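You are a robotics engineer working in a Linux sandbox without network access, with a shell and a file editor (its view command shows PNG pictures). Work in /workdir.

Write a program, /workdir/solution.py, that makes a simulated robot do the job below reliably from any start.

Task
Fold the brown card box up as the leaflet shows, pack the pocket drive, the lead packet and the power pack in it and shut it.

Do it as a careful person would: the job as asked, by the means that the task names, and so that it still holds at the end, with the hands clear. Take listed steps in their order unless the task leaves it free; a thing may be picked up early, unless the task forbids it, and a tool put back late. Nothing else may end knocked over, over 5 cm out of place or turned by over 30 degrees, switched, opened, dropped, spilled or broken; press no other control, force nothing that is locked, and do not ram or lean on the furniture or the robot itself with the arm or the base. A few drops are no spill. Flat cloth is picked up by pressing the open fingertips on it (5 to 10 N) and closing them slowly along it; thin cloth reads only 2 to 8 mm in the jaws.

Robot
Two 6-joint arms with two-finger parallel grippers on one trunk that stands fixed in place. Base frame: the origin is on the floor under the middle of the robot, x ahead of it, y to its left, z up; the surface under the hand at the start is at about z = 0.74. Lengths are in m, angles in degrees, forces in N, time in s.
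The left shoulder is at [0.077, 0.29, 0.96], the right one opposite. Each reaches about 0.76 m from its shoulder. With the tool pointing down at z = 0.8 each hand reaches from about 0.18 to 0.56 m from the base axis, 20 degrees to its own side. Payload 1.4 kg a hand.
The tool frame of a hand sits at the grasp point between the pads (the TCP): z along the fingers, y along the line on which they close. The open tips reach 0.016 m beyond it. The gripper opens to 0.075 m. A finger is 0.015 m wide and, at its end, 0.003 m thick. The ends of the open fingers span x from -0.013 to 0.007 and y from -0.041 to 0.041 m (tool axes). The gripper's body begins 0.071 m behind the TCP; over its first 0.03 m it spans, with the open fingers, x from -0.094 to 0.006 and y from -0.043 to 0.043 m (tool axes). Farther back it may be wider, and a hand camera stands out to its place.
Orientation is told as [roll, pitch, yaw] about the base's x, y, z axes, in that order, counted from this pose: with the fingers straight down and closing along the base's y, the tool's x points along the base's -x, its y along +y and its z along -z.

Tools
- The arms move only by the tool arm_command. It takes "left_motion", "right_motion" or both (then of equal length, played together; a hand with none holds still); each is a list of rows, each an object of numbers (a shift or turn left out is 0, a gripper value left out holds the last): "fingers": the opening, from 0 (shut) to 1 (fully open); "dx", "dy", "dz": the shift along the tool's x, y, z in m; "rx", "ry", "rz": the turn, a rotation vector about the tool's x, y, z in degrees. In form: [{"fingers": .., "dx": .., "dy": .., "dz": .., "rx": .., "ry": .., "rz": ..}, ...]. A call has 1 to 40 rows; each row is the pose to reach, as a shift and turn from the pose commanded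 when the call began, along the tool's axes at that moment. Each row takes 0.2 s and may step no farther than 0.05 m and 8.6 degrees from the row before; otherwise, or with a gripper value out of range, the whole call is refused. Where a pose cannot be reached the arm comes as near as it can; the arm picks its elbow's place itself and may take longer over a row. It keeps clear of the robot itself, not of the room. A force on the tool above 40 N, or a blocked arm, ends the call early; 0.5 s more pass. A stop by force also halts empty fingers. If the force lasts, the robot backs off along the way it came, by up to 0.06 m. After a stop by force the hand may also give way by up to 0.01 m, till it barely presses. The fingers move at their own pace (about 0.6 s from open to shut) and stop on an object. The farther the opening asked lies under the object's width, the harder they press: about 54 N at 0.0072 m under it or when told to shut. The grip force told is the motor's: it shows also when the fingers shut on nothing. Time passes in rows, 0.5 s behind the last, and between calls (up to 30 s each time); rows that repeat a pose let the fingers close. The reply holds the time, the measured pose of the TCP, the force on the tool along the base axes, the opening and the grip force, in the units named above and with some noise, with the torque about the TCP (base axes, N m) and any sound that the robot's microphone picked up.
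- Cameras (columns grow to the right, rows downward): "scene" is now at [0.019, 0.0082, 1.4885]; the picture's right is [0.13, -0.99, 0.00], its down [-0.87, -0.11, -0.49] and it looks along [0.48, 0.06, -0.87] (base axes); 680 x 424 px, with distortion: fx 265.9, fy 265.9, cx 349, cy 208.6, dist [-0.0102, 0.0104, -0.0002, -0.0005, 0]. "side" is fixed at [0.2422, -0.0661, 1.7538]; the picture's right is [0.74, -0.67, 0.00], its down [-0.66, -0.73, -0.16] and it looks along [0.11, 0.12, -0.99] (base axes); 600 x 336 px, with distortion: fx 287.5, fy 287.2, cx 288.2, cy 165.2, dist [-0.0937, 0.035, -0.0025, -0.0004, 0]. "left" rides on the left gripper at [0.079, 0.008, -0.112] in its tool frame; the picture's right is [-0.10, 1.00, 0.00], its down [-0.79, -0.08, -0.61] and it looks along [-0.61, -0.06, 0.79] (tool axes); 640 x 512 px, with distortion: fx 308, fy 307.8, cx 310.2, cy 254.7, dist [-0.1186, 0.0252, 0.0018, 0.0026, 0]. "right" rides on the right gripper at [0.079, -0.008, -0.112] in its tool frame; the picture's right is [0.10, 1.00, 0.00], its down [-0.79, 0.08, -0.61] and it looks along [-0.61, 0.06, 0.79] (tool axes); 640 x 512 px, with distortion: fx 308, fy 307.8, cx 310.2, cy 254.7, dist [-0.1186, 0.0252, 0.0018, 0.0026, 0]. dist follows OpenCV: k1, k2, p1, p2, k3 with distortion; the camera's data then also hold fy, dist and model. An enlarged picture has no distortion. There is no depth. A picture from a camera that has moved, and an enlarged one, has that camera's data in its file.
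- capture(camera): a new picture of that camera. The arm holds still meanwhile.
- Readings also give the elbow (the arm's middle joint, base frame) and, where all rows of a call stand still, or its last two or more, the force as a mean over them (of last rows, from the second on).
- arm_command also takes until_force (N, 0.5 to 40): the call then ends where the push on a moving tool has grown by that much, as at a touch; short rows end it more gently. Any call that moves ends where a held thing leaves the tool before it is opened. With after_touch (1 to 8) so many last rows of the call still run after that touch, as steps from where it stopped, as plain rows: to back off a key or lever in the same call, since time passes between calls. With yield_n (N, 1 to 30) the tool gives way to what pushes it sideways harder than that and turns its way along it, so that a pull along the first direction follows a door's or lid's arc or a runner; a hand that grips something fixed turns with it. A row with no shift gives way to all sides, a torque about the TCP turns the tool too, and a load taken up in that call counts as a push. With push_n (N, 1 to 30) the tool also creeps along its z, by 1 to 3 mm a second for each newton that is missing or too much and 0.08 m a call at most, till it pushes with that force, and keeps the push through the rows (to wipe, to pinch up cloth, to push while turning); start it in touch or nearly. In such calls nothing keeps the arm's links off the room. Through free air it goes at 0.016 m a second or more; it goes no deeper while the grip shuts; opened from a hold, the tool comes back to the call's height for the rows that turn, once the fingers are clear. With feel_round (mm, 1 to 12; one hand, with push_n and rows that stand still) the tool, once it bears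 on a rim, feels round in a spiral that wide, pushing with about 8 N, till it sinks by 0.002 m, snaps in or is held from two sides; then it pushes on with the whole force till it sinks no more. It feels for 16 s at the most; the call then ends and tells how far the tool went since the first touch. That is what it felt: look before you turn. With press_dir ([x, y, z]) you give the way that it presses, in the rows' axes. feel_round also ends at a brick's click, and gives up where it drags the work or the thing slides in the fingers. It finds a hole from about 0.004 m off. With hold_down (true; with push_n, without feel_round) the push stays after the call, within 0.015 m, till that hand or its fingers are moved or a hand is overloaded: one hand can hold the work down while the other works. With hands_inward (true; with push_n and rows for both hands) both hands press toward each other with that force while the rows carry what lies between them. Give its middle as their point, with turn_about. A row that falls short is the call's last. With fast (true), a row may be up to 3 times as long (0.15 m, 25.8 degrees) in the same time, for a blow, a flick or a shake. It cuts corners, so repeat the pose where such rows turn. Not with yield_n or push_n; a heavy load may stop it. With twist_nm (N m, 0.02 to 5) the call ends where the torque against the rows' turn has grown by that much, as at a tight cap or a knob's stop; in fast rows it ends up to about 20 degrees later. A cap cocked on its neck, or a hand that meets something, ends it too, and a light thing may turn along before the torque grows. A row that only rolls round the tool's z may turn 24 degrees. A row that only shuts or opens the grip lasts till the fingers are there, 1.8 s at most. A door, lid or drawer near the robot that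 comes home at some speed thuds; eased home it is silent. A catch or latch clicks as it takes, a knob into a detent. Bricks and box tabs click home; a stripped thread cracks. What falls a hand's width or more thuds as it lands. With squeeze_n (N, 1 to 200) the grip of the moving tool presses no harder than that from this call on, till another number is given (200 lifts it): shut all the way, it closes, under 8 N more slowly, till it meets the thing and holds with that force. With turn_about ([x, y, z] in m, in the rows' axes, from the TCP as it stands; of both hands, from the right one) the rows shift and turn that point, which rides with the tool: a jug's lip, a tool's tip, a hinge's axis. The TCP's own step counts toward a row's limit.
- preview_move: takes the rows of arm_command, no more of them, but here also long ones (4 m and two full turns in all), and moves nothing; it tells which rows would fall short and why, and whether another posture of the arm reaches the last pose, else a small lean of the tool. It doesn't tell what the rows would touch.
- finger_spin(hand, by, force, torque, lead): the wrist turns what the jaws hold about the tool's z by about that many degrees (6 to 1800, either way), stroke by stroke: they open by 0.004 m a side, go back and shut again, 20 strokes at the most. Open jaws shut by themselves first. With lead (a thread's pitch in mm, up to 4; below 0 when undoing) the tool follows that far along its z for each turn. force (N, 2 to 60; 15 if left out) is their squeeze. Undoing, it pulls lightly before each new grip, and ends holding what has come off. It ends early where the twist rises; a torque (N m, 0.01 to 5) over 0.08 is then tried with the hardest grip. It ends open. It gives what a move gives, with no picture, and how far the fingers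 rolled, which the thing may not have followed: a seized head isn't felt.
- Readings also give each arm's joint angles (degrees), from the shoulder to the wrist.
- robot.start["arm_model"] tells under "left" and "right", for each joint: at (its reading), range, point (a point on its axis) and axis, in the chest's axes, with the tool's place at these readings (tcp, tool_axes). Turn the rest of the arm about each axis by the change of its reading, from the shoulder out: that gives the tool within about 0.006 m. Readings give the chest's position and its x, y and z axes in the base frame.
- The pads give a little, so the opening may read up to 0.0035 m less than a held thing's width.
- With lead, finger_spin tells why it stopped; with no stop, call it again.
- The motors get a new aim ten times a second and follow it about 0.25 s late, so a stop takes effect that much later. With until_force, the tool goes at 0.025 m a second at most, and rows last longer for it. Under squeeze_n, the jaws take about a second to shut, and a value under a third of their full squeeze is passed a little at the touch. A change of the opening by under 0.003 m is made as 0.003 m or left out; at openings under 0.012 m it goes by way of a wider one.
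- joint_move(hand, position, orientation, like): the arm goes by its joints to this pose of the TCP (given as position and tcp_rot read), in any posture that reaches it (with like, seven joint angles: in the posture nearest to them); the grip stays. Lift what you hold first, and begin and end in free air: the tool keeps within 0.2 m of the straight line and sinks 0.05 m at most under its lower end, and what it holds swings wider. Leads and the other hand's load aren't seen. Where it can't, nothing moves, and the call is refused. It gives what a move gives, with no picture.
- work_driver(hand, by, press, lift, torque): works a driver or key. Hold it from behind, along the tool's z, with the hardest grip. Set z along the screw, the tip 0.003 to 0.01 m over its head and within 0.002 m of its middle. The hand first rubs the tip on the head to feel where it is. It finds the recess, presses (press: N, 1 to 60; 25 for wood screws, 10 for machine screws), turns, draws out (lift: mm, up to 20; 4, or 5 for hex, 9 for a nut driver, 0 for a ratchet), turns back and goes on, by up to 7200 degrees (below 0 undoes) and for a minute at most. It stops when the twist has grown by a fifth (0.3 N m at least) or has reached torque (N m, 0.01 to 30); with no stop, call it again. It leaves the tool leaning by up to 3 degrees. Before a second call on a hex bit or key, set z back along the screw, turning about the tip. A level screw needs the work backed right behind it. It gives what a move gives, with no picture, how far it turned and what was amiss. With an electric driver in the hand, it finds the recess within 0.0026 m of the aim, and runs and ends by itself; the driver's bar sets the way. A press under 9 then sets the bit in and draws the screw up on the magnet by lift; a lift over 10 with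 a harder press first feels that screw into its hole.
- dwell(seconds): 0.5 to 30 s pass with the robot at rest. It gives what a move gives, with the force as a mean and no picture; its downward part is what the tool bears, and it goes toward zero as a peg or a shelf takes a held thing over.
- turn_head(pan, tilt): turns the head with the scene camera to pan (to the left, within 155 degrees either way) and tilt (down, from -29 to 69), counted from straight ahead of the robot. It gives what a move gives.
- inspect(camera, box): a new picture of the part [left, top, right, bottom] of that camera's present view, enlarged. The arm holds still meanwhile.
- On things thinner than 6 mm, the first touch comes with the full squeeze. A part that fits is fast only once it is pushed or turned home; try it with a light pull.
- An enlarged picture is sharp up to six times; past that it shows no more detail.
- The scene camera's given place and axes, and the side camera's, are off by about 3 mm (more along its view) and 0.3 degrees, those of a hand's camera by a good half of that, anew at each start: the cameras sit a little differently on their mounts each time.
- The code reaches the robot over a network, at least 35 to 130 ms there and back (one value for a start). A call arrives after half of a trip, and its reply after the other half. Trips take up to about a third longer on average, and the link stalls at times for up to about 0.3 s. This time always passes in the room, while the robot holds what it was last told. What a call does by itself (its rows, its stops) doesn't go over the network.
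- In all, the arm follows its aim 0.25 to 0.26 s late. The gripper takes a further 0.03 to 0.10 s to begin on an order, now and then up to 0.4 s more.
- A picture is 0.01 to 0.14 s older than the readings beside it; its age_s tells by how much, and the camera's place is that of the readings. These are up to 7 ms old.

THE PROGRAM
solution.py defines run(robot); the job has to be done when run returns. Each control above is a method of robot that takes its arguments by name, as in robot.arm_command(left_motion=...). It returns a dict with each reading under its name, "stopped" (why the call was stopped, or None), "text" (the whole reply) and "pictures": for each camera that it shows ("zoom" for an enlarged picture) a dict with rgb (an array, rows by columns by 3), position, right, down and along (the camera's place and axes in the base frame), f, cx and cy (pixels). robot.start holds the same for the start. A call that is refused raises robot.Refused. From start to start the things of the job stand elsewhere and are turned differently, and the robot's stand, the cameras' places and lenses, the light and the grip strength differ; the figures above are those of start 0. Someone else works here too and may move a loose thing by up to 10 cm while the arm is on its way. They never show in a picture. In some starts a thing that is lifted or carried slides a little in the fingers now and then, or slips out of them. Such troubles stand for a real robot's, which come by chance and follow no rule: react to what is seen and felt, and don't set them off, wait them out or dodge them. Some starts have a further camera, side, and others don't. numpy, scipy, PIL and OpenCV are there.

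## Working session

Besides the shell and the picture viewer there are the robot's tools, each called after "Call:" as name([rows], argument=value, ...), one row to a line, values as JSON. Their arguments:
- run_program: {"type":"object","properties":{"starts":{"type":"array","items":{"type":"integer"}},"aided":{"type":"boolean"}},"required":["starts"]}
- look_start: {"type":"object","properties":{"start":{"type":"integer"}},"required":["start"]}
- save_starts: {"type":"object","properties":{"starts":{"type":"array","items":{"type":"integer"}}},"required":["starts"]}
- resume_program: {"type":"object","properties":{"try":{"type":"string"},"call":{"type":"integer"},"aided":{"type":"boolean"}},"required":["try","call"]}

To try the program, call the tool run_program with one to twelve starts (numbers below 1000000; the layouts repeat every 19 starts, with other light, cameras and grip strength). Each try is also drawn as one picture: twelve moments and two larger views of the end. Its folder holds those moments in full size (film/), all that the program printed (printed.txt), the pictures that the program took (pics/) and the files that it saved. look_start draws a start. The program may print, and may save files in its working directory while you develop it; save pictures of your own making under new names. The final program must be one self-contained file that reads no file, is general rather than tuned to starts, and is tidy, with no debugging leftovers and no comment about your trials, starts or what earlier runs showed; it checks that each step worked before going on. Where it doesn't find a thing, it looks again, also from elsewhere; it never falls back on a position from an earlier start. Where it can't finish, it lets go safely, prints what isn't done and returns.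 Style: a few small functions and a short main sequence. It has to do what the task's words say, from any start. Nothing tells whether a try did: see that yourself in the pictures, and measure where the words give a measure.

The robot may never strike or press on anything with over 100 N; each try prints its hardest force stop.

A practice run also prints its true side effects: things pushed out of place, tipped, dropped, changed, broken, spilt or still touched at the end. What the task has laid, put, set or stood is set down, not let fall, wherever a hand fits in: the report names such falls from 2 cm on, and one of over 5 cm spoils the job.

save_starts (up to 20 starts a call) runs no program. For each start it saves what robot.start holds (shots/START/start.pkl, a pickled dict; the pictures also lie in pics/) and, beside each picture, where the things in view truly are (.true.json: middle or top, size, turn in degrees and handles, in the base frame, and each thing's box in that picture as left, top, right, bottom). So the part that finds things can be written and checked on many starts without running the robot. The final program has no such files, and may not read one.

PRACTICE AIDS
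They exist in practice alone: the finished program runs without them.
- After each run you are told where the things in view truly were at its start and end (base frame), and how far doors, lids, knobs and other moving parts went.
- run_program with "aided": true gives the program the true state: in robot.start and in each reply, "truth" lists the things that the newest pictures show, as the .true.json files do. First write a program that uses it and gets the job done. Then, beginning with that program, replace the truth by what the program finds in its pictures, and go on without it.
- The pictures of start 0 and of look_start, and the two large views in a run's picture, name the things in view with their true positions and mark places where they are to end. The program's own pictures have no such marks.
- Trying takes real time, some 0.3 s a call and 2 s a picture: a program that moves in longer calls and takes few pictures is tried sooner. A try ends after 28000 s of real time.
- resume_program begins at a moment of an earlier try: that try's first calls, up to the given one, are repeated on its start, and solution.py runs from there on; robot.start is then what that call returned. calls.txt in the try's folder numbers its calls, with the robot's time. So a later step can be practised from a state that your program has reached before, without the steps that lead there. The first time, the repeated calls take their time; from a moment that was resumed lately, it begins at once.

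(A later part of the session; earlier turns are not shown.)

```bash
cd /workdir && cat dev/src/40_vision.py
```

```text
# ---------------------------------------------------------------- seeing

def project(lens, camera, points):
    local = (points - camera[:3, 3]) @ camera[:3, :3]
    return local[..., :2] / np.maximum(local[..., 2:], 0.01) * lens['f'] + (lens['cx'], lens['cy'])


class View:
    """A picture as brightness, redness and yellowness beyond the mat's; blank behind the arms."""

    def __init__(self, picture, camera, balls):
        self.lens, self.camera = picture, camera
        logs = np.log(cv2.GaussianBlur(picture['rgb'].astype(np.float32), (0, 0), 0.9) + 6)
        self.colour = logs @ np.float32([[1 / 3, 1, 0], [1 / 3, -1, 1], [1 / 3, 0, -1]])
        green = (self.colour[..., 2] - self.colour[..., 1] > 0.17) & (self.colour[..., 1] < 0) & (self.colour[..., 0] > 4)
        self.colour -= np.median(self.colour[green], 0) if green.mean() > 0.02 else np.float32((4.8, -0.18, 0.06))
        depths = (balls[:, :3] - camera[:3, 3]) @ camera[:3, 2]
        for ball, depth in zip(balls, depths):
            if depth > 2.5 * ball[3] + 0.02:
                centre = self.pixels(ball[:3]).astype(int).tolist()
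                cv2.circle(self.colour, centre, int((ball[3] + 0.003) / depth * picture['f']), [np.nan] * 3, -1)

    def pixels(self, points):
        return project(self.lens, self.camera, points)

    def without(self, blocks):
        """The same view, blank where these blocks show."""
        view = copy.copy(self)
        view.colour = self.colour.copy()
        for corners in block_corners(blocks):
            cv2.fillConvexPoly(view.colour, cv2.convexHull(self.pixels(corners).astype(np.int32)), [np.nan] * 3)
        return view

    def sample(self, pixels):
        return cv2.remap(self.colour, pixels.astype(np.float32), None, cv2.INTER_LINEAR, borderValue=[np.nan] * 3)


def take_view(rig, camera, points):
    """A picture of the part of a camera's field that holds these points."""
    frame = rig.head if camera == 'scene' else rig.arms[camera].camera(rig.joints(camera))
    lens = rig.lenses[camera]
    pixels, size = project(lens, frame, points), np.array(lens['rgb'].shape[1::-1])
    half = size * min((np.ptp(pixels, axis=0) / size).max() * 0.55, 0.5)
    middle = np.clip((pixels.min(0) + pixels.max(0)) / 2, half, size - half)
    reply = rig.robot.inspect(camera=camera, box=np.r_[middle - half, middle + half].astype(int).tolist())
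    balls = np.concatenate([rig.arms[hand].balls(rig.tool(hand), rig.reading[f'{hand}_width'])[1] for hand in HANDS])
    return View(reply['pictures']['zoom'], frame, balls)


def outline_samples(step=0.005):
    """Points along each panel's outline, with the panel's number and the outward direction."""
    samples = []
    for number, (*_, outline) in enumerate(PANELS.values()):
        sense = np.sign(cv2.contourArea(outline.astype(np.float32), True))
        for a, b in zip(outline, np.roll(outline, -1, 0)):
            count = int(np.linalg.norm(b - a) / step)
            outward = unit(((b - a)[1], (a - b)[0], 0)) * sense
            samples += [(number, (*(a + (b - a) * (k + 0.5) / count), CARD / 2), outward) for k in range(count)]
    return [np.array(column) for column in zip(*samples)]


OWNER, OUTLINE, OUTWARD = outline_samples()


def outline_points(frames, local=OUTLINE):
    frames = np.array(list(frames.values()))[OWNER]
    return np.einsum('nij,nj->ni', frames[:, :3, :3], local) + frames[:, :3, 3]


def visible_edges(view, frames, blockers):
    """Which outline samples show as edges, where on the card they lie, their pixels and normals."""
    axes = np.array(list(frames.values()))[OWNER, :3, :3]
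    points, outward = outline_points(frames), np.einsum('nij,nj->ni', axes, OUTWARD)
    sight = view.camera[:3, 3] - points
    face = np.sign((sight * axes[:, :, 2]).sum(1)) * ((sight * outward).sum(1) < 0)
    local = OUTLINE + np.outer(face, Z * CARD / 2)
    blocks = [panel_block(name, frame) for name, frame in frames.items()] + list(blockers)
    into, halves = inv(np.array([block[0] for block in blocks])), np.array([block[1] for block in blocks])[:, None]
    covered = (np.abs(carry(into, points + outward * 0.0035)) < halves).all(-1)
    start = carry(into, points + unit(sight) * 0.005)
    ray = carry(into, view.camera[:3, 3])[:, None] - start + 1e-12
    a, b = (halves - start) / ray, (-halves - start) / ray
    covered |= np.maximum(np.minimum(a, b).max(-1), 0) < np.minimum(np.maximum(a, b).min(-1), 1)
    covered[OWNER, np.arange(len(OWNER))] = False
    points = outline_points(frames, local)
    pixels = view.pixels(points)
    along = view.pixels(points + np.cross(axes[:, :, 2], outward) * 0.001) - pixels
    normals = unit(along[:, ::-1] * (1, -1) + 1e-9)
    normals *= np.sign((normals * (view.pixels(points + outward * 0.001) - pixels)).sum(1))[:, None]
    return ~covered.any(0), local, pixels, normals


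def like_card(colour):
    return ramp(np.abs(colour[..., 1] - 0.38), 0.17, 0.11) * ramp(colour[..., 2], 0.04, 0.12)


def edge_strength(view, pixels, normals, reach):
    """For each whole offset along the normals, how much the picture looks like an edge of card."""
    offsets = np.arange(-reach - 3, reach + 4)
    colours = view.sample(pixels[:, None] + normals[:, None] * offsets[:, None])
    step = np.linalg.norm((colours[:, 2:-4] - colours[:, 4:-2]) * (0.6, 2, 1), axis=-1)
    return like_card(colours[:, :-6]) * step / (step + 0.12)


def fit_edges(views, scene, spread, reaches, blockers=()):
    """Fit the values that `scene` turns into panel frames; also give the share of edges found."""
    values = np.zeros(len(spread))
    for reach in reaches:
        frames, matches, expected = scene(values), [], 0
        for view in views:
            shown, local, pixels, normals = visible_edges(view, frames, blockers)
            strength = edge_strength(view, pixels, normals, reach)
            shown &= np.isfinite(strength[:, reach])
            strength = np.nan_to_num(strength)
            best = (strength * (1 - 0.3 * np.linspace(-1, 1, 2 * reach + 1) ** 2))[:, 1:-1].argmax(1) + 1
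            before, peak, after = np.take_along_axis(strength, best[:, None] + [-1, 0, 1], 1).T
            offset = best - reach + np.clip((before - after) / (2 * (before + after - 2 * peak) - 1e-6), -1, 1)
            found = shown & (peak > 0.35)
            matches.append((view, found, local, (pixels + normals * offset[:, None])[found], normals[found]))
            expected += shown.sum()

        def residual(values):
            frames = scene(values)
            return np.concatenate([((view.pixels(outline_points(frames, local)[found]) - goal) * normals).sum(1)
                                   for view, found, local, goal, normals in matches])

        misfit, scale = residual(values), reach / 3
        slope = np.array([residual(values + step) - misfit for step in np.diag(spread) * 1e-3]).T * 1e3
        change = np.zeros(len(spread))
        for _ in range(5):
            weight = 0.1 / (scale ** 2 + (misfit + slope @ change) ** 2)
            change = -np.linalg.solve(slope.T @ (slope * weight[:, None]) + np.eye(len(spread)),
                                      slope.T @ (weight * misfit) + values / spread)
        values = values + change * spread
    return values, (np.abs(misfit + slope @ change) < 2).sum() / max(expected, 1)


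def edge_score(views, frames, blockers, reach=2):
    """How well the pictures bear out the edges of these panel frames."""
    score = 0
    for view in views:
        shown, _, pixels, normals = visible_edges(view, frames, blockers)
        score += np.nansum(edge_strength(view, pixels, normals, reach).max(1)[shown] - 0.4)
    return score


def with_relief(colours, step):
    """Add to a map's colours how much fine print is brighter than its ground, and that darker than all round it."""
    fine, wide = (np.ones((2 * round(radius / step) + 1,) * 2, np.uint8) for radius in (0.006, 0.035))
    ground = cv2.morphologyEx(np.nan_to_num(colours[..., 0], nan=1), cv2.MORPH_OPEN, fine)
    return np.dstack([colours, colours[..., 0] - ground, cv2.morphologyEx(ground, cv2.MORPH_BLACKHAT, wide)])


def locate(view, parts, near, reach, turns, step):
    """The level pose around `near` at which each part's silhouette stands out most in its likeness."""
    size = int((max(np.linalg.norm(corners, axis=-1).max() for _, corners in parts) * 1.2 + 0.03) / step)
    count, eye, results = int(reach / step), view.camera[:3, 3], []
    axis = np.arange(-size - count, size + count + 1) * step
    ground = np.stack(np.meshgrid(axis + near[0, 3], axis + near[1, 3], near[2, 3]), -1)[:, :, 0]
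    colours = with_relief(view.sample(view.pixels(ground)), step)
    pictures = [np.nan_to_num(likeness(colours)).astype(np.float32) for likeness, _ in parts]
    for angle in turns:
        fit = 1
        for picture, (_, corners) in zip(pictures, parts):
            points = carry(near @ pose(turn(Z, angle)), corners)
            shadows = eye + (points - eye) * (near[2, 3] - eye[2]) / (points[..., 2:] - eye[2])
            mask = np.zeros((2 * size + 1,) * 2, np.float32)
            for shadow in np.round(((shadows - near[:3, 3])[..., :2] / step + size) * 8).astype(np.int32):
                cv2.fillConvexPoly(mask, cv2.convexHull(shadow), 1.0, shift=3)
            ring = cv2.dilate(mask, np.ones((2 * round(0.006 / step) + 1,) * 2)) - mask
            contrast = mask / max(mask.sum(), 1) - ring / max(ring.sum(), 1)
            fit = fit * np.maximum(cv2.matchTemplate(picture, contrast, cv2.TM_CCORR), 0)
        _, score, _, (column, row) = cv2.minMaxLoc(fit)
        results.append((score, (column - count) * step, (row - count) * step, angle))
    score, x, y, angle = max(results)
    return shifted(near @ pose(turn(Z, angle)), (x, y, 0)), score


def ramp(value, none, full):
    return np.clip((value - none) / (full - none), 0, 1)


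def like_mat(colour):
    return ramp(np.hypot(colour[..., 1], colour[..., 2]), 0.14, 0.08)


def like_orange(colour):
    return ramp(colour[..., 1], 0.45, 0.6) * ramp(colour[..., 2], 0.2, 0.35)


def like_blue(colour):
    return ramp(colour[..., 1], -0.15, -0.4) * ramp(colour[..., 2], -0.2, -0.45)


def like_plain(colour, tint=0.1):
    return ramp(np.hypot(colour[..., 1] - 0.15, colour[..., 2] + 0.08), 2 * tint, tint)


def like_white(colour):
    return like_plain(colour) * ramp(colour[..., 0], -0.7, 0.4)


def like_print(colour):
    return like_plain(colour, 0.15) * ramp(colour[..., 3], 0.15, 0.7)


def like_black(colour):
    return like_plain(colour, 0.22) * ramp(colour[..., 4], 0.25, 0.7)


def slab(low, high, width, bottom, top):
    return np.array([list(itertools.product((low, high), (-width / 2, width / 2), (bottom, top)))]) / 1000


# Each thing's size, the score from which it counts as seen, and the parts that it is known by.
THINGS = {
    'pocket drive': ((0.098, 0.054, 0.017), 0.05, [(like_orange, slab(-48, 48, 53, 2, 16)),
                                                   (like_plain, slab(-40, 40, 42, 17, 17))]),
    'lead packet': ((0.1, 0.042, 0.022), 0.05, [(like_white, slab(-28, 50, 42, 0, 22)),
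                                                (like_blue, slab(-50, -28, 42, 22, 22))]),
    'power pack': ((0.06, 0.042, 0.026), 0.18, [(like_black, slab(-30, 30, 42, 0, 26)),
                                                (like_print, slab(-21, 21, 24, 26, 26))])}


def square(frame, half, height=0.0):
    return frame[:3, 3] + np.array(list(itertools.product((-half, half), (-half, half), (0, height))))


def spot_thing(rig, view, name, near, reach, swing):
    """A thing's pose on its base and its score, searched around a pose."""
    if name == 'power pack':
        view = view.without([rig.things['pocket drive']] if 'pocket drive' in rig.things else [])
    for reach, turns, step in ((reach, range(-swing, swing + 1, 8), 0.003), (0.012, range(-8, 9, 2), 0.001)):
        near, score = locate(view, THINGS[name][2], near, reach, turns, step)
    return near, score


def find_blank(rig):
    """Find the flat blank and, by it, how the head's camera truly sits."""
    ahead = flat_pose(0.42, 0, 0)
    view = take_view(rig, 'scene', square(ahead, 0.33))
    rough = locate(view, [(like_card, card_corners(flat_box(np.eye(4))))], ahead, 0.2, range(-42, 43, 3), 0.003)[0]
    view = take_view(rig, 'scene', card_corners(flat_box(rough)).reshape(-1, 3))
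    values, share = fit_edges([view], lambda values: panel_frames(flat_box(rough @ twist(values))),
                              [0.02, 0.02, 0.006, 0.006, 0.006, 0.1], (16, 10, 6, 4, 3), [rig.fixtures['plate']])
    if share < 0.6:
        raise Setback('the flat box is not in view')
    seen = rough @ twist(values)
    rig.box = flat_box(flat_pose(seen[0, 3], seen[1, 3], yaw_of(seen)))
    rig.head = rig.place @ inv(seen) @ rig.head
    return share


def fence_mat(rig, near, far, right, left):
    """Note the free part of the mat, and keep the hands off what stands round it."""
    rig.mat = near, far, right, left

    def board(x, y):
        frame, half = between((0, y, -0.1), (0.4, 1, 0.5))
        return pose(turn(Y, 20), (x, 0, TABLE)) @ frame, half

    rig.fixtures.update(leaflet=board(far, right + 0.01), poster=board(far - 0.05, left + 0.02),
                        leads=between((0, left + 0.04, 0), (2, 1, TABLE + 0.01)),
                        hub=between((0, left + 0.14, 0), (2, 1, TABLE + 0.1)))


def find_mat(rig):
    """Measure the mat between its side edges and up to the leaflet behind the blank."""
    corners = card_corners(rig.box).reshape(-1, 3)
    xs, ys = (rig.place[i, 3] + np.arange(low, 0.42, 0.002) for i, low in enumerate((-0.1, -0.42)))
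    ground = np.stack(np.meshgrid(xs, ys, [TABLE], indexing='ij'), -1)[:, :, 0]
    view = take_view(rig, 'scene', ground[::20, ::20].reshape(-1, 3))
    green = like_mat(view.sample(view.pixels(ground))) > 0.5
    across = ys[green[xs < corners[:, 0].max()].mean(0) > 0.15]
    middle = np.median(across[[0, -1]]) if len(across) else np.nan
    if not 0.45 < np.ptp(across if len(across) else 0) < 0.57:
        raise Setback('the mat is not in view')
    bare = green[:, np.abs(ys - middle) < 0.18].mean(1) < 0.15
    far = xs[(bare & (xs > corners[:, 0].max() - 0.01)).argmax()]
    fence_mat(rig, corners[:, 0].min(), max(far, corners[:, 0].max()), across[0], across[-1])
    TRACE('mat', np.array(rig.mat) * 1e3)


def find_table(rig):
    """Find the blank and the mat; where they don't show, turn the head and look again."""
    for glance in (0, 58), (15, 50), (-15, 66), None:
        try:
            find_blank(rig)
            return find_mat(rig)
        except Setback:
            if not glance:
                raise
            rig.turn_head(*glance)


def sighting(rig, hand, search):
    """The joints and the true pose of a hand's camera, measured on the flat blank."""
    view = take_view(rig, hand, card_corners(rig.box).reshape(-1, 3))

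    def scene(values):
        return panel_frames(flat_box(view.camera @ twist(values) @ inv(view.camera) @ rig.place))

    starts = [np.radians((0, 0, 0, a, b, 0)) for a, b in itertools.product(np.arange(-search, search + 1), repeat=2)]
    first = max(starts, key=lambda values: edge_score([view], scene(values), (), 5))
    values, share = fit_edges([view], lambda values: scene(values + first), [0.012] * 3 + [0.05] * 3,
                              (24, 16, 12, 8, 6, 4, 3, 3), [rig.fixtures['plate']])
    return (rig.joints(hand), view.camera @ inv(twist(values + first))), share


def survey_poses(rig, hand, count=7):
    """Widely different tool poses from which a hand's camera sees the blank."""
    arm = rig.arms[hand]
    tools = pose(orientations(45)[0], carry(rig.place, (0.03, 0.03 * SIGN[hand], 0)), carry(arm.mount, (0, -0.09, 0.3)))
    slack, balls = arm.balls(tools, MAX_OPENING)
    tools = tools[(slack > 10) & ((tools @ arm.mount)[:, 2, 2] < -0.4)
                  & (crowding(balls, obstacles(rig, rig.box), others=standing(rig, OTHER[hand])) <= 0)]
    joints = arm.inverse(tools)[0] * (2, 2, 2, 1, 1, 0.6)
    picks = [np.linalg.norm(joints - joints.mean(0), axis=1).argmin()]
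    while len(picks) < count:
        picks.append(np.linalg.norm(joints[:, None] - joints[picks], axis=-1).min(1).argmax())
    return tools[picks[:1] + sorted(picks[1:], key=lambda k: SIGN[hand] * joints[k, 5])]


def calibrate(rig, hand):
    """Learn where a hand truly is for its readings, by looking at the blank from several poses."""
    arm, samples = rig.arms[hand], []
    arm.errors = 0 * arm.errors
    for tool in [*survey_poses(rig, hand), rest_pose(hand)]:
        travel(rig, hand, tool)
        rig.play()
        sample, share = sighting(rig, hand, 3 if samples else 8)
        if share > 0.6:
            samples.append(sample)
            misfits = arm.calibrate(samples)
    while len(samples) >= 4 and misfits.max() > 0.002:
        TRACE('misfits', misfits * 1e3)
        del samples[misfits.argmax()]
        misfits = arm.calibrate(samples)
    if len(samples) < 4:
        raise Setback(f'the {hand} hand does not see the box')
    TRACE('misfits', misfits * 1e3)


def look_at_box(rig, box):
    corners = card_corners(box).reshape(-1, 3)
    points = np.concatenate([corners + 0.03 * sense for sense in (1, -1)] + [square(box['floor'], 0.1, 0.07)])
    return [take_view(rig, camera, points) for camera in ('scene',) + HANDS]


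DOUBT = 6


def match_box(rig, box, outcomes):
    """The state near this one, with one of the outcomes, that fits new pictures best, and the share of edges found."""
    views, blockers = look_at_box(rig, box), [rig.fixtures['plate'], *rig.things.values()]

    def changed(values):
        return {**box, 'floor': box['floor'] @ flat_pose(*values[:3], 0),
                **{name: box[name] + change for name, change in zip(loose, values[3:])}}

    def likeliest(changes, doubt=0):
        return {**box, **max(changes, key=lambda change: edge_score(views, panel_frames({**box, **change}), blockers, slack)
                             - doubt * bool(change))}

    for bend, slack, sweep, reaches in ((0.5, 5, False, (16, 10, 6)), (6, 2, True, (8, 5, 4)), (6, 2, False, (5, 4, 3))):
        box = likeliest(outcomes)
        loose = loose_creases(box)
        for name in loose if sweep else ():
            box = likeliest([{}] + [{name: angle} for angle in range(0, 118, 3)], DOUBT)
        values, share = fit_edges(views, lambda values: panel_frames(changed(values)),
                                  [0.01, 0.01, 3] + [bend] * len(loose), reaches, blockers)
        box = changed(values)
    return share, box


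def observe(rig, outcomes=({},)):
    """Measure where the box is and how far its creases are bent, given what may have changed."""
    share, box = match_box(rig, rig.box, outcomes)
    if share < 0.6:
        TRACE('poor', share)
        wide = take_view(rig, 'scene', square(rig.place @ pose(place=0.07 * X), 0.3))
        shapes = [card_corners({**state, 'floor': np.eye(4)}) for state in (box, rig.box)]
        place, _ = max((locate(wide, [(like_card, shape)], rig.place, 0.14, range(-45, 46, 3), 0.003) for shape in shapes),
                       key=lambda found: found[1])
        share, box = max((share, box), match_box(rig, {**rig.box, 'floor': place}, outcomes), key=lambda found: found[0])
    if share < 0.4:
        raise Setback('the box is not in view')
    rig.set_box(box)
    TRACE('observe', rig, share)


def note_thing(rig, name, frame):
    half = np.array(THINGS[name][0]) / 2
    rig.things[name] = flat_pose(*frame[:2, 3], yaw_of(frame), TABLE + half[2]), half


def footing(rig, name):
    frame, half = rig.things[name]
    return shifted(frame, -Z * half[2])


def views_from_all_round(rig, points):
    """Yield views of these points: from the three cameras as they stand, then from the hands held over the mat."""
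    for camera in ('scene',) + HANDS:
        yield take_view(rig, camera, points)
    for hand in HANDS:
        views = []
        for tool in survey_poses(rig, hand, 3):
            travel(rig, hand, tool)
            rig.play()
            views.append(take_view(rig, hand, points))
        park(rig, hand)
        yield from views


def find_things(rig, *names):
    """Search for things near their last places and then all over the mat, in one view after another."""
    middle, names = flat_pose(np.mean(rig.mat[:2]), np.mean(rig.mat[2:]), 0), list(names)
    for view in views_from_all_round(rig, square(middle, 0.34)):
        for name in names[:]:
            last = [(footing(rig, name), 0.12)] if name in rig.things else []
            for near, reach in last + [(middle, 0.36)]:
                frame, score = spot_thing(rig, view, name, near, reach, 180)
                TRACE('thing', rig, name, view.camera[2, 3] > 1.3, score, frame)
                if score > THINGS[name][1]:
                    note_thing(rig, name, frame)
                    names.remove(name)
                    break
        if not names:
            return
    raise Setback(f'the {names[0]} is not in view')
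```

```bash
cd /workdir && sed -n 1,380p dev/src/50_skills.py
```

```text
# ---------------------------------------------------------------- handling the card

ABOVE = 0.07
FLEX = 0.0002  # m per N that the fingertips give way unseen by the joints
PINCH = np.array([0, 0, 0.005])
SKEWS = -20, -10, 0, 10, 20


def TRACE(*a):
    pass


def rest_pose(hand):
    return pose(turn(Z, -SIGN[hand] * 62) @ turn(Y, -33) @ DOWN, (0.3, SIGN[hand] * 0.28, 1.03))


def park(rig, *hands):
    for hand in hands:
        travel(rig, hand, rest_pose(hand))
    rig.play()
    for hand in rig.adrift.intersection(hands):
        rig.jump(hand, rig.aim[hand])


def back_off(rig):
    """Let go of everything and take both hands up and away, even if they are stopped on the way."""
    for widest_first in True, False, True, False:
        rig.queue, rig.adrift = {hand: [] for hand in HANDS}, set(HANDS)
        with contextlib.suppress(Setback, rig.robot.Refused):
            for width, hand in sorted(((rig.reading[f'{hand}_width'], hand) for hand in HANDS), reverse=widest_first):
                tool = rig.tool(hand)
                if np.linalg.norm(mismatch(tool, rest_pose(hand))[:3]) > 0.03:
                    rig.add(hand, tool, 0.008)
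                    rig.stay(hand, 4, MAX_OPENING if width > 0.005 else 0.014)
                    rig.add(hand, raised(tool @ pose(place=-0.04 * Z), 0.02), 0.015)
                    rig.align()
            return park(rig, *HANDS)


def finger_point(opening, side):
    """The end of one finger's pad, in the tool frame."""
    return TIP + np.multiply.outer(side * opening / 2, Y)


def set_on(tools, height, opening=0.0):
    """The poses moved up or down until the fingers' lowest point is at that height."""
    finger = hand_balls(opening)[:FINGER_BALLS]
    lowest = (carry(tools, finger[:, :3])[..., 2] - finger[:, 3]).min(-1)
    return pose(place=np.multiply.outer(height - lowest, Z)) @ tools


def raised(tools, height=ABOVE):
    return shifted(tools, Z * height)


def bending(box, crease, angle, step=15):
    """States from a crease's present angle on to the given one."""
    return [{**box, crease: a} for a in np.linspace(box[crease], angle, int(abs(angle - box[crease]) / step) + 2)]


def through(box, creases, *stages):
    """States from the present one through stages, each with an angle for every crease named."""
    now = [box[crease] for crease in creases]
    return [box] + [{**box, **dict(zip(creases, np.maximum(now, stage)))} for stage in stages]


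def frames_of(panel, states):
    return np.array([panel_frames(state)[panel] for state in states])


def follow(rig, hand, path, forces, points=TIP, openings=None, stride=3):
    """Follow a path against about these forces, learning from the lag how hard to push."""
    arm, extra, last = rig.arms[hand], 0 * Z, len(path) - 1
    points = np.broadcast_to(points, (len(path), 3))
    for k in list(range(len(path))) + [last]:
        force, point = forces[k] + extra, points[k]
        rig.add(hand, shifted(path[k], force * FLEX), 0.008, None if openings is None else openings[k], force, point)
        if (last - k) % stride == 0:
            rig.play()
            lag = carry(path[k], point) - carry(rig.tool(hand), point) + force * FLEX
            levers = arm.levers(rig.joints(hand), point)
            give = levers.T @ (levers / STIFFNESS[:, None]) + np.eye(3) * 0.0005
            extra = extra + 0.9 * np.linalg.solve(give, lag)
            extra *= min(1, (1.5 + 0.4 * np.linalg.norm(forces[k])) / np.linalg.norm(extra))
            TRACE('push', k, lag @ rig.place[:3, :3] * 1e3, force @ rig.place[:3, :3], rig.reading[f'{hand}_width'] * 1e3)
            if np.linalg.norm(lag) > 0.02:
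                raise Setback(f'something blocks the {hand} hand')


def plan_hold(rig, hand, panel, spots, path, opening, states):
    """A pose in which the shut fingers press a panel down at one of the spots, clear of the other hand's path."""
    others, aimed = (swept(rig, OTHER[hand], tools, opening) for tools in (path, commanded(rig, OTHER[hand], path)))
    grid, up = orientations(45)
    frame = panel_frames(states[-1])[panel]
    middles = carry(frame, [(*spot, CARD / 2) for spot in spots])
    tools = np.concatenate([set_on(pose(grid, middle, TIP), middle[2] + CARD / 2) for middle in middles])
    touch = FRONT + ('left front ear', 'right front ear') if panel == 'wall top' else (panel,)
    taste = np.concatenate([0.5 * degrees_between(up, Z) + 8 * rank for rank in range(len(spots))])
    states = states[:1] + states[3:]
    paths = np.stack([raised(tools)] + [tools] * (len(states) - 1), 1)
    best, least = None, np.inf
    for index, cost in itertools.islice(ranked(rig, hand, paths, taste, 0, states, touch, others), 40):
        if cost > least - 3:
            break
        aims = commanded(rig, hand, [tools[index]], 25)
        cost += 100 * crowding(rig.arms[hand].balls(aims, 0)[1], {}, others=aimed)[0] ** 2
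        if cost < least and allowed(rig, hand, aims):
            best, least = tools[index], cost
    return best, least


def holding(hand, panel='floor', x=0.0):
    """The panel and the spots on it where the other hand may hold the box down for this one."""
    return panel, [(x, -SIGN[hand] * y) for y in (0, 0.025, 0.05)]


def choose_with_hold(rig, hand, paths, taste, opening, states, touch, held, others=None, load=0):
    """The best path for one hand together with a pose in which the other holds the box down."""
    best, hold, least, tried = None, None, np.inf, []
    for index, cost in ranked(rig, hand, paths, taste, opening, states, touch, others):
        if cost + 10 > least or len(tried) > 7:
            break
        if (all((paths[index, 1, :3, :3] * rotation).sum() < 2.9 for rotation in tried)
                and allowed(rig, hand, commanded(rig, hand, paths[index, -2:0:-2], load))):
            tried.append(paths[index, 1, :3, :3])
            tool, extra = plan_hold(rig, OTHER[hand], *held, paths[index], opening, states) if held else (None, 0)
            if cost + extra < least:
                best, hold, least = index, tool, cost + extra
    if best is None:
        raise Setback(f'the hands have no clear way to the {touch[0]}')
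    rig.effort = max(rig.effort, least)
    TRACE('plan', rig, hand, touch[0], least, paths[best], hold)
    return best, hold


def line_up(rig, hand, start, opening, hold, force=22):
    """Bring one hand to the start of its path while the other presses the box down."""
    travel(rig, OTHER[hand], raised(hold), 0)
    travel(rig, hand, start, opening)
    if force:
        press(rig, OTHER[hand], hold, force)


def press(rig, hand, hold, force=22):
    rig.add(hand, raised(hold, 0.008), 0.02)
    rig.add(hand, [raised(hold, 0.001), hold], 0.004, force=[0 * Z, -force * Z])
    rig.stay(OTHER[hand], len(rig.queue[hand]) - len(rig.queue[OTHER[hand]]) - 5)


def lift_off(rig, hand, hold):
    rig.align()
    rig.add(hand, hold, 0.01)
    rig.add(hand, raised(hold), 0.025)


def plan_pry(rig, hand, ear, spot, normal, angle):
    """The path on which the lowest corner of one pad leans on a flat ear's edge and lifts it by friction."""
    opening, outward = 0.04, rig.place[:3, :3] @ unit((*normal, 0))
    along = np.cross(outward, Z)
    states = [{**rig.box, ear: a} for a in [0] * 3 + list(np.linspace(0, angle, 7))]
    frames = frames_of(ear, states)
    paths, taste, points = [], [], []
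    for side, lean, tilt, sense in itertools.product((1, -1), (7, 15), range(10, 46, 5), (1, -1)):
        rotation = (turn(Z, -12 * sense) @ turn(along, -lean) @ turn(outward, tilt * sense)
                    @ np.array([-side * along, side * outward, -Z]).T)
        point = finger_point(opening, side) - X * 0.005 * np.sign(rotation[2, 0])
        edge = carry(frames, (*spot, 0.0))
        edge[:3] += np.outer((0.007, 0.007, 0.005), outward) + np.outer((ABOVE, 0.007, 0), Z)
        paths.append(np.concatenate([pose(rotation, edge, point), [pose(rotation, edge[-1] + outward * 0.025, point)]]))
        taste.append(0.6 * abs(tilt - 15) + 3 * (lean - 7))
        points.append(point)
    paths = np.array(paths)
    paths = np.concatenate([paths, raised(paths[:, -1:], 0.04)], 1)
    best, hold = choose_with_hold(rig, hand, paths, np.array(taste), opening, states + [rig.box] * 2, (ear,), holding(hand))
    return paths[best], hold, points[best], frames[:, :3, :3] @ unit((*normal, 0)), frames[:, :3, 2]


def pry(rig, hand, ear, spot, normal, angle):
    """Lift a flat ear by its edge; if the pad slips off early, set it on again with another push."""
    path, hold, point, outward, upward = plan_pry(rig, hand, ear, spot, normal, angle)
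    line_up(rig, hand, path[0], 0.04, hold)
    for push in 7.5, 9, 6, 10:
        rig.add(hand, path[1], 0.02)
        rig.play()
        rig.add(OTHER[hand], hold, 0.002, force=0.5 * push * outward[3] - 22 * Z)
        rig.add(hand, path[[2, 3, 3, 3, 3, 3]], 0.008, point=point,
                force=-np.outer((0, 0.5, 1, 1, 1, 1), push * outward[3]) - np.outer((3, 3, 3, 2, 1, 0.5), Z))
        forces = np.array([[0.5], [1.1]] + [[1.5]] * 4) * upward[4:] - np.linspace(push, 7, 6)[:, None] * outward[4:]
        rig.add(hand, path[4], 0.003, point=point, force=forces[0])
        rig.add(hand, path[5:7], 0.006, point=point, force=forces[1:3])
        rig.play()
        lag = np.linalg.norm(carry(rig.tool(hand), point) - carry(path[6], point))
        TRACE('pry', push, lag * 1e3)
        if lag < 0.011:
            rig.add(hand, path[7:10], 0.006, point=point, force=forces[3:])
            rig.stay(hand, 2)
            break
        rig.add(hand, raised(path[1], 0.02), 0.02)
    rig.add(hand, path[10:], 0.02)
    lift_off(rig, OTHER[hand], hold)
    park(rig, hand, OTHER[hand])


def overlap(panel, frame, tools):
    """How far each ball of the shut fingers reaches through a panel from below, and how far from its crease."""
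    _, point, axis, outline = PANELS[panel]
    finger, rim = hand_balls(0)[:FINGER_BALLS], ConvexHull(outline).equations
    local, radii = carry(inv(frame) @ tools, finger[:, :3]), finger[:, 3]
    beyond = np.maximum((local[..., :2] @ rim[:, :2].T + rim[:, 2]).max(-1), 0)
    depths = np.where(beyond < radii, local[..., 2] + np.sqrt(np.abs(radii ** 2 - beyond ** 2)), -0.01)
    return depths, np.abs((local - point) @ np.cross(axis, Z))


def deepest(panel, frame, poses, count):
    """For each candidate, the greatest share from 0 to 1 at which its pose stays clear under a panel."""
    shares = np.zeros(count)
    for step in 0.5 ** np.arange(1, 6):
        shares += step * (overlap(panel, frame, poses(shares + step))[0].max(-1) < 0.0005)
    return shares


def under_edge(panel, frame, rotations, edge, outward, depth=0.011):
    """Poses with the fingertips hooked under a panel's edge, how steeply they stand to it, and their lever."""
    def hooked(shares):
        slopes = np.radians(128 * (1 - shares))
        reach = np.outer(np.cos(slopes), outward) + np.outer(np.sin(slopes), Z)
        tools = pose(rotations, carry(frame, np.r_[edge, 0] - depth * reach), TIP)
        tools[:, 2, 3] = np.maximum(tools[:, 2, 3], set_on(tools, TABLE + 0.0015)[:, 2, 3])
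        return tools

    shares = deepest(panel, frame, hooked, len(rotations))
    tools = hooked(shares)
    depths, levers = overlap(panel, frame, tools)
    lever = np.where(depths > depths.max(-1, keepdims=True) - 0.002, levers, 1).min(-1)
    return tools, np.where(carry(inv(frame) @ tools, TIP)[:, 2] < 0, 128 * (1 - shares), 180), lever


def under_raised(panel, frame, floor, rotations, edge, outward):
    """Poses with the fingertips on the table under a raised panel, and how far under it they get (0 to 1)."""
    def planted(shares):
        return set_on(pose(rotations, carry(floor, np.r_[edge, 0] - np.outer(shares, 0.02 * outward)), TIP), TABLE + 0.0015)

    shares = deepest(panel, frame, planted, len(rotations))
    return planted(shares), shares


def plan_fold(rig, hand, panel, edges, states, held, touch, sprung):
    """The path on which the shut fingers get under a panel at one of the edges and push it through the states."""
    grid, up = orientations()
    frames, paths, taste, pushes = frames_of(panel, states), [], [], []
    for edge, outward in edges:
        outward = unit((*outward, 0))
        near = (up @ frames[0, :3, :3] @ outward > -0.4) & (rig.arms[hand].inverse(
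            pose(grid, carry(frames[0], (*edge, 0)), TIP))[1] > 0)
        steps, slopes, levers = map(np.array, zip(*(under_edge(panel, frame, grid[near], edge, outward) for frame in frames)))
        cost = 0.3 * degrees_between(up[near], Z) + 0.006 * (slopes ** 2).mean(0) + 2 / np.maximum(levers.min(0), 0.01)
        if sprung:
            steps[0], shares = under_raised(panel, frames[0], rig.place, grid[near], edge, outward)
            cost += np.where((shares > 0.4) & (slopes[0] < 75), 60 * (1 - shares) + 3 * np.maximum(slopes[0] - 60, 0), np.inf)
        level = unit(frames[0, :3, :3] @ (outward if sprung else outward - Z) * (1, 1, 0))
        outside = shifted(steps[0], 0.03 * level + 0.006 * Z if sprung else 0.018 * level)
        away = shifted(steps[-1], -0.018 * frames[-1, :3, 2])
        paths.append(np.stack([raised(outside), outside, *steps, away, raised(away)], 1))
        taste.append(np.where((slopes[0] > 105) | (slopes[1:].max(0) > 95), np.inf, cost))
        pushes.append(frames[:, :3, 2] - np.clip(slopes.T / 40 - 1, 0, 1)[..., None] * (frames[:, :3, :3] @ outward))
    paths, states = np.concatenate(paths), states[:1] * 2 + states + states[-1:] * 2
    best, hold = choose_with_hold(rig, hand, paths, np.concatenate(taste) - 45, 0, states, (panel, *touch), held)
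    return paths[best], hold, np.concatenate(pushes)[best]


def fold(rig, hand, panel, edges, states, forces, dwell=4, held=None, touch=(), sprung=False):
    """Push a panel through the states, with a first and a last force, and let the crease set."""
    path, hold, pushes = plan_fold(rig, hand, panel, edges, states, held or holding(hand), touch, sprung)
    line_up(rig, hand, path[0], 0, hold, 0 if sprung else 22)
    rig.add(hand, path[1], 0.02)
    rig.add(hand, path[2], 0.008)
    if sprung:
        rig.add(hand, raised(path[2], -0.003), 0.003, force=-8 * Z)
        rig.align()
        high, flat = frames_of(held[0], states[:2])
        rig.add(OTHER[hand], pose(hold[:3, :3], carry(high @ inv(flat) @ hold, TIP) + 0.006 * Z, TIP), 0.02)
        rig.add(OTHER[hand], raised(hold, 0.008), 0.007)
        press(rig, OTHER[hand], hold)
        rig.align()
    follow(rig, hand, path[3:-2], pushes[1:] * np.linspace(*forces, len(pushes) - 1)[:, None], stride=1 if sprung else 3)
    rig.wait(dwell)
    rig.add(hand, path[-2], 0.008)
    rig.add(hand, path[-1], 0.02)
    lift_off(rig, OTHER[hand], hold)
    park(rig, hand, OTHER[hand])


def plan_pinch(rig, hand, panel, spots, states, held=None, swing=0, skews=(0,), touch=(), others=None, load=0):
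    """The path on which the fingers pinch a panel and take it through the states.

    Where the panel swings round the line of the pinch, the hand follows only a part of that turn."""
    frames, paths, taste = frames_of(panel, states), [], []
    for (rank, spot), flip, skew, slip in itertools.product(enumerate(spots), (90, -90), skews,
                                                            (0.4, 0.6, 0.8) if swing else (0,)):
        turns = np.add.outer(np.arange(0.0, 360, 10), np.linspace(0, -slip * swing, len(states)))
        rotations = (frames[:, :3, :3] @ turn(PANELS[panel][2], skew)
                     @ turn(Z, turns.ravel()).reshape(*turns.shape, 3, 3) @ turn(X, flip))
        tools = pose(rotations, carry(frames, (*spot, CARD / 2)), PINCH)[rotations[..., 2, 2].max(1) < -0.4]
        backed = tools[:, [0, -1]] @ pose(place=-0.05 * Z)
        paths.append(np.concatenate([backed[:, :1], tools, backed[:, 1:]], 1))
        taste.append(0.5 * degrees_between(-tools[..., :3, 2], Z).mean(1) + abs(skew) + 20 * slip + 5 * rank)
    paths = np.concatenate(paths)
    states = states[:1] + states + states[-1:]
    best, hold = choose_with_hold(rig, hand, paths, np.concatenate(taste), 0.025, states, (panel, *touch), held, others, load)
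    return paths[best], hold


def take_hold(rig, hand, path, squeeze):
    rig.add(hand, path[1], 0.015)
    rig.align()
    rig.stay(hand, 4, 0)
    rig.play(squeeze_n=squeeze)


def let_go(rig, hand, tool):
    rig.add(hand, tool, 0.008)
    rig.stay(hand, 3, 0.025)
    rig.add(hand, tool @ pose(place=-0.05 * Z), 0.02)


def directions(path, point=PINCH):
    return unit(np.gradient(carry(path, point), axis=0))


def ear_spot(ear):
    return np.sign(PANELS[ear][3][0]) * (0.1036, 0.123)


def raise_side(rig, side, angle):
    """Pinch a side's upright back ear and swing the side up by it."""
    hand = side.split()[0]
    ear = f'{hand} back ear'
    states = bending({**rig.box, ear: 90}, side, angle, 12)
    swing = SIGN[hand] * (rig.box[side] - angle)
    path, hold = plan_pinch(rig, hand, ear, [ear_spot(ear)], states, holding(hand), swing, SKEWS)
    line_up(rig, hand, path[0], 0.025, hold)
    take_hold(rig, hand, path, 10)
    forces = directions(path[1:-1]) * np.linspace(4, 3 + angle / 15, len(states))[:, None]
    follow(rig, hand, path[2:-1], forces[1:], PINCH)
    rig.wait(4)
    rig.add(hand, path[-2:-4:-1], 0.008)
    let_go(rig, hand, path[max(len(path) - 5, 1)])
    lift_off(rig, OTHER[hand], hold)
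    park(rig, hand, OTHER[hand])


def way_to(start, goal):
    """Level poses from one to another, close enough together to be checked."""
    change = inv(start) @ goal
    count = int(max(abs(yaw_of(change)) / 15, np.linalg.norm(change[:3, 3]) / 0.03)) + 2
    return [start @ flat_pose(*change[:2, 3] * s, yaw_of(change) * s, 0) for s in np.linspace(0, 1, count)]


def slide_box(rig, hand, panel, spots, goal):
    """Pinch an upright panel and slide the whole box by it."""
    states = [{**rig.box, 'floor': place} for place in way_to(rig.place, goal)]
    path, _ = plan_pinch(rig, hand, panel, spots, states, skews=SKEWS)
    travel(rig, hand, path[0], 0.025)
    take_hold(rig, hand, path, 30)
    rig.add(hand, path[2:-1], 0.012)
    rig.stay(hand, 2)
    let_go(rig, hand, path[-2])
    rig.set_box(states[-1])
    park(rig, hand)


def tipping(box, wall, angle):
    """States in which a wall lies flat while the floor swings up round its crease."""
    return [{**state, 'floor': box['floor'] @ hinge(wall, -state[wall])} for state in bending({**box, wall: 0}, wall, angle, 10)]


def room_to_swing(states):
    """How far the raised card stays from the robot's plate."""
    rim = np.concatenate([outline_points(panel_frames(state)) for state in states])
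    return rim[rim[:, 2] > PLATE[0][2], 0].min(initial=1) - PLATE[1][0]
```

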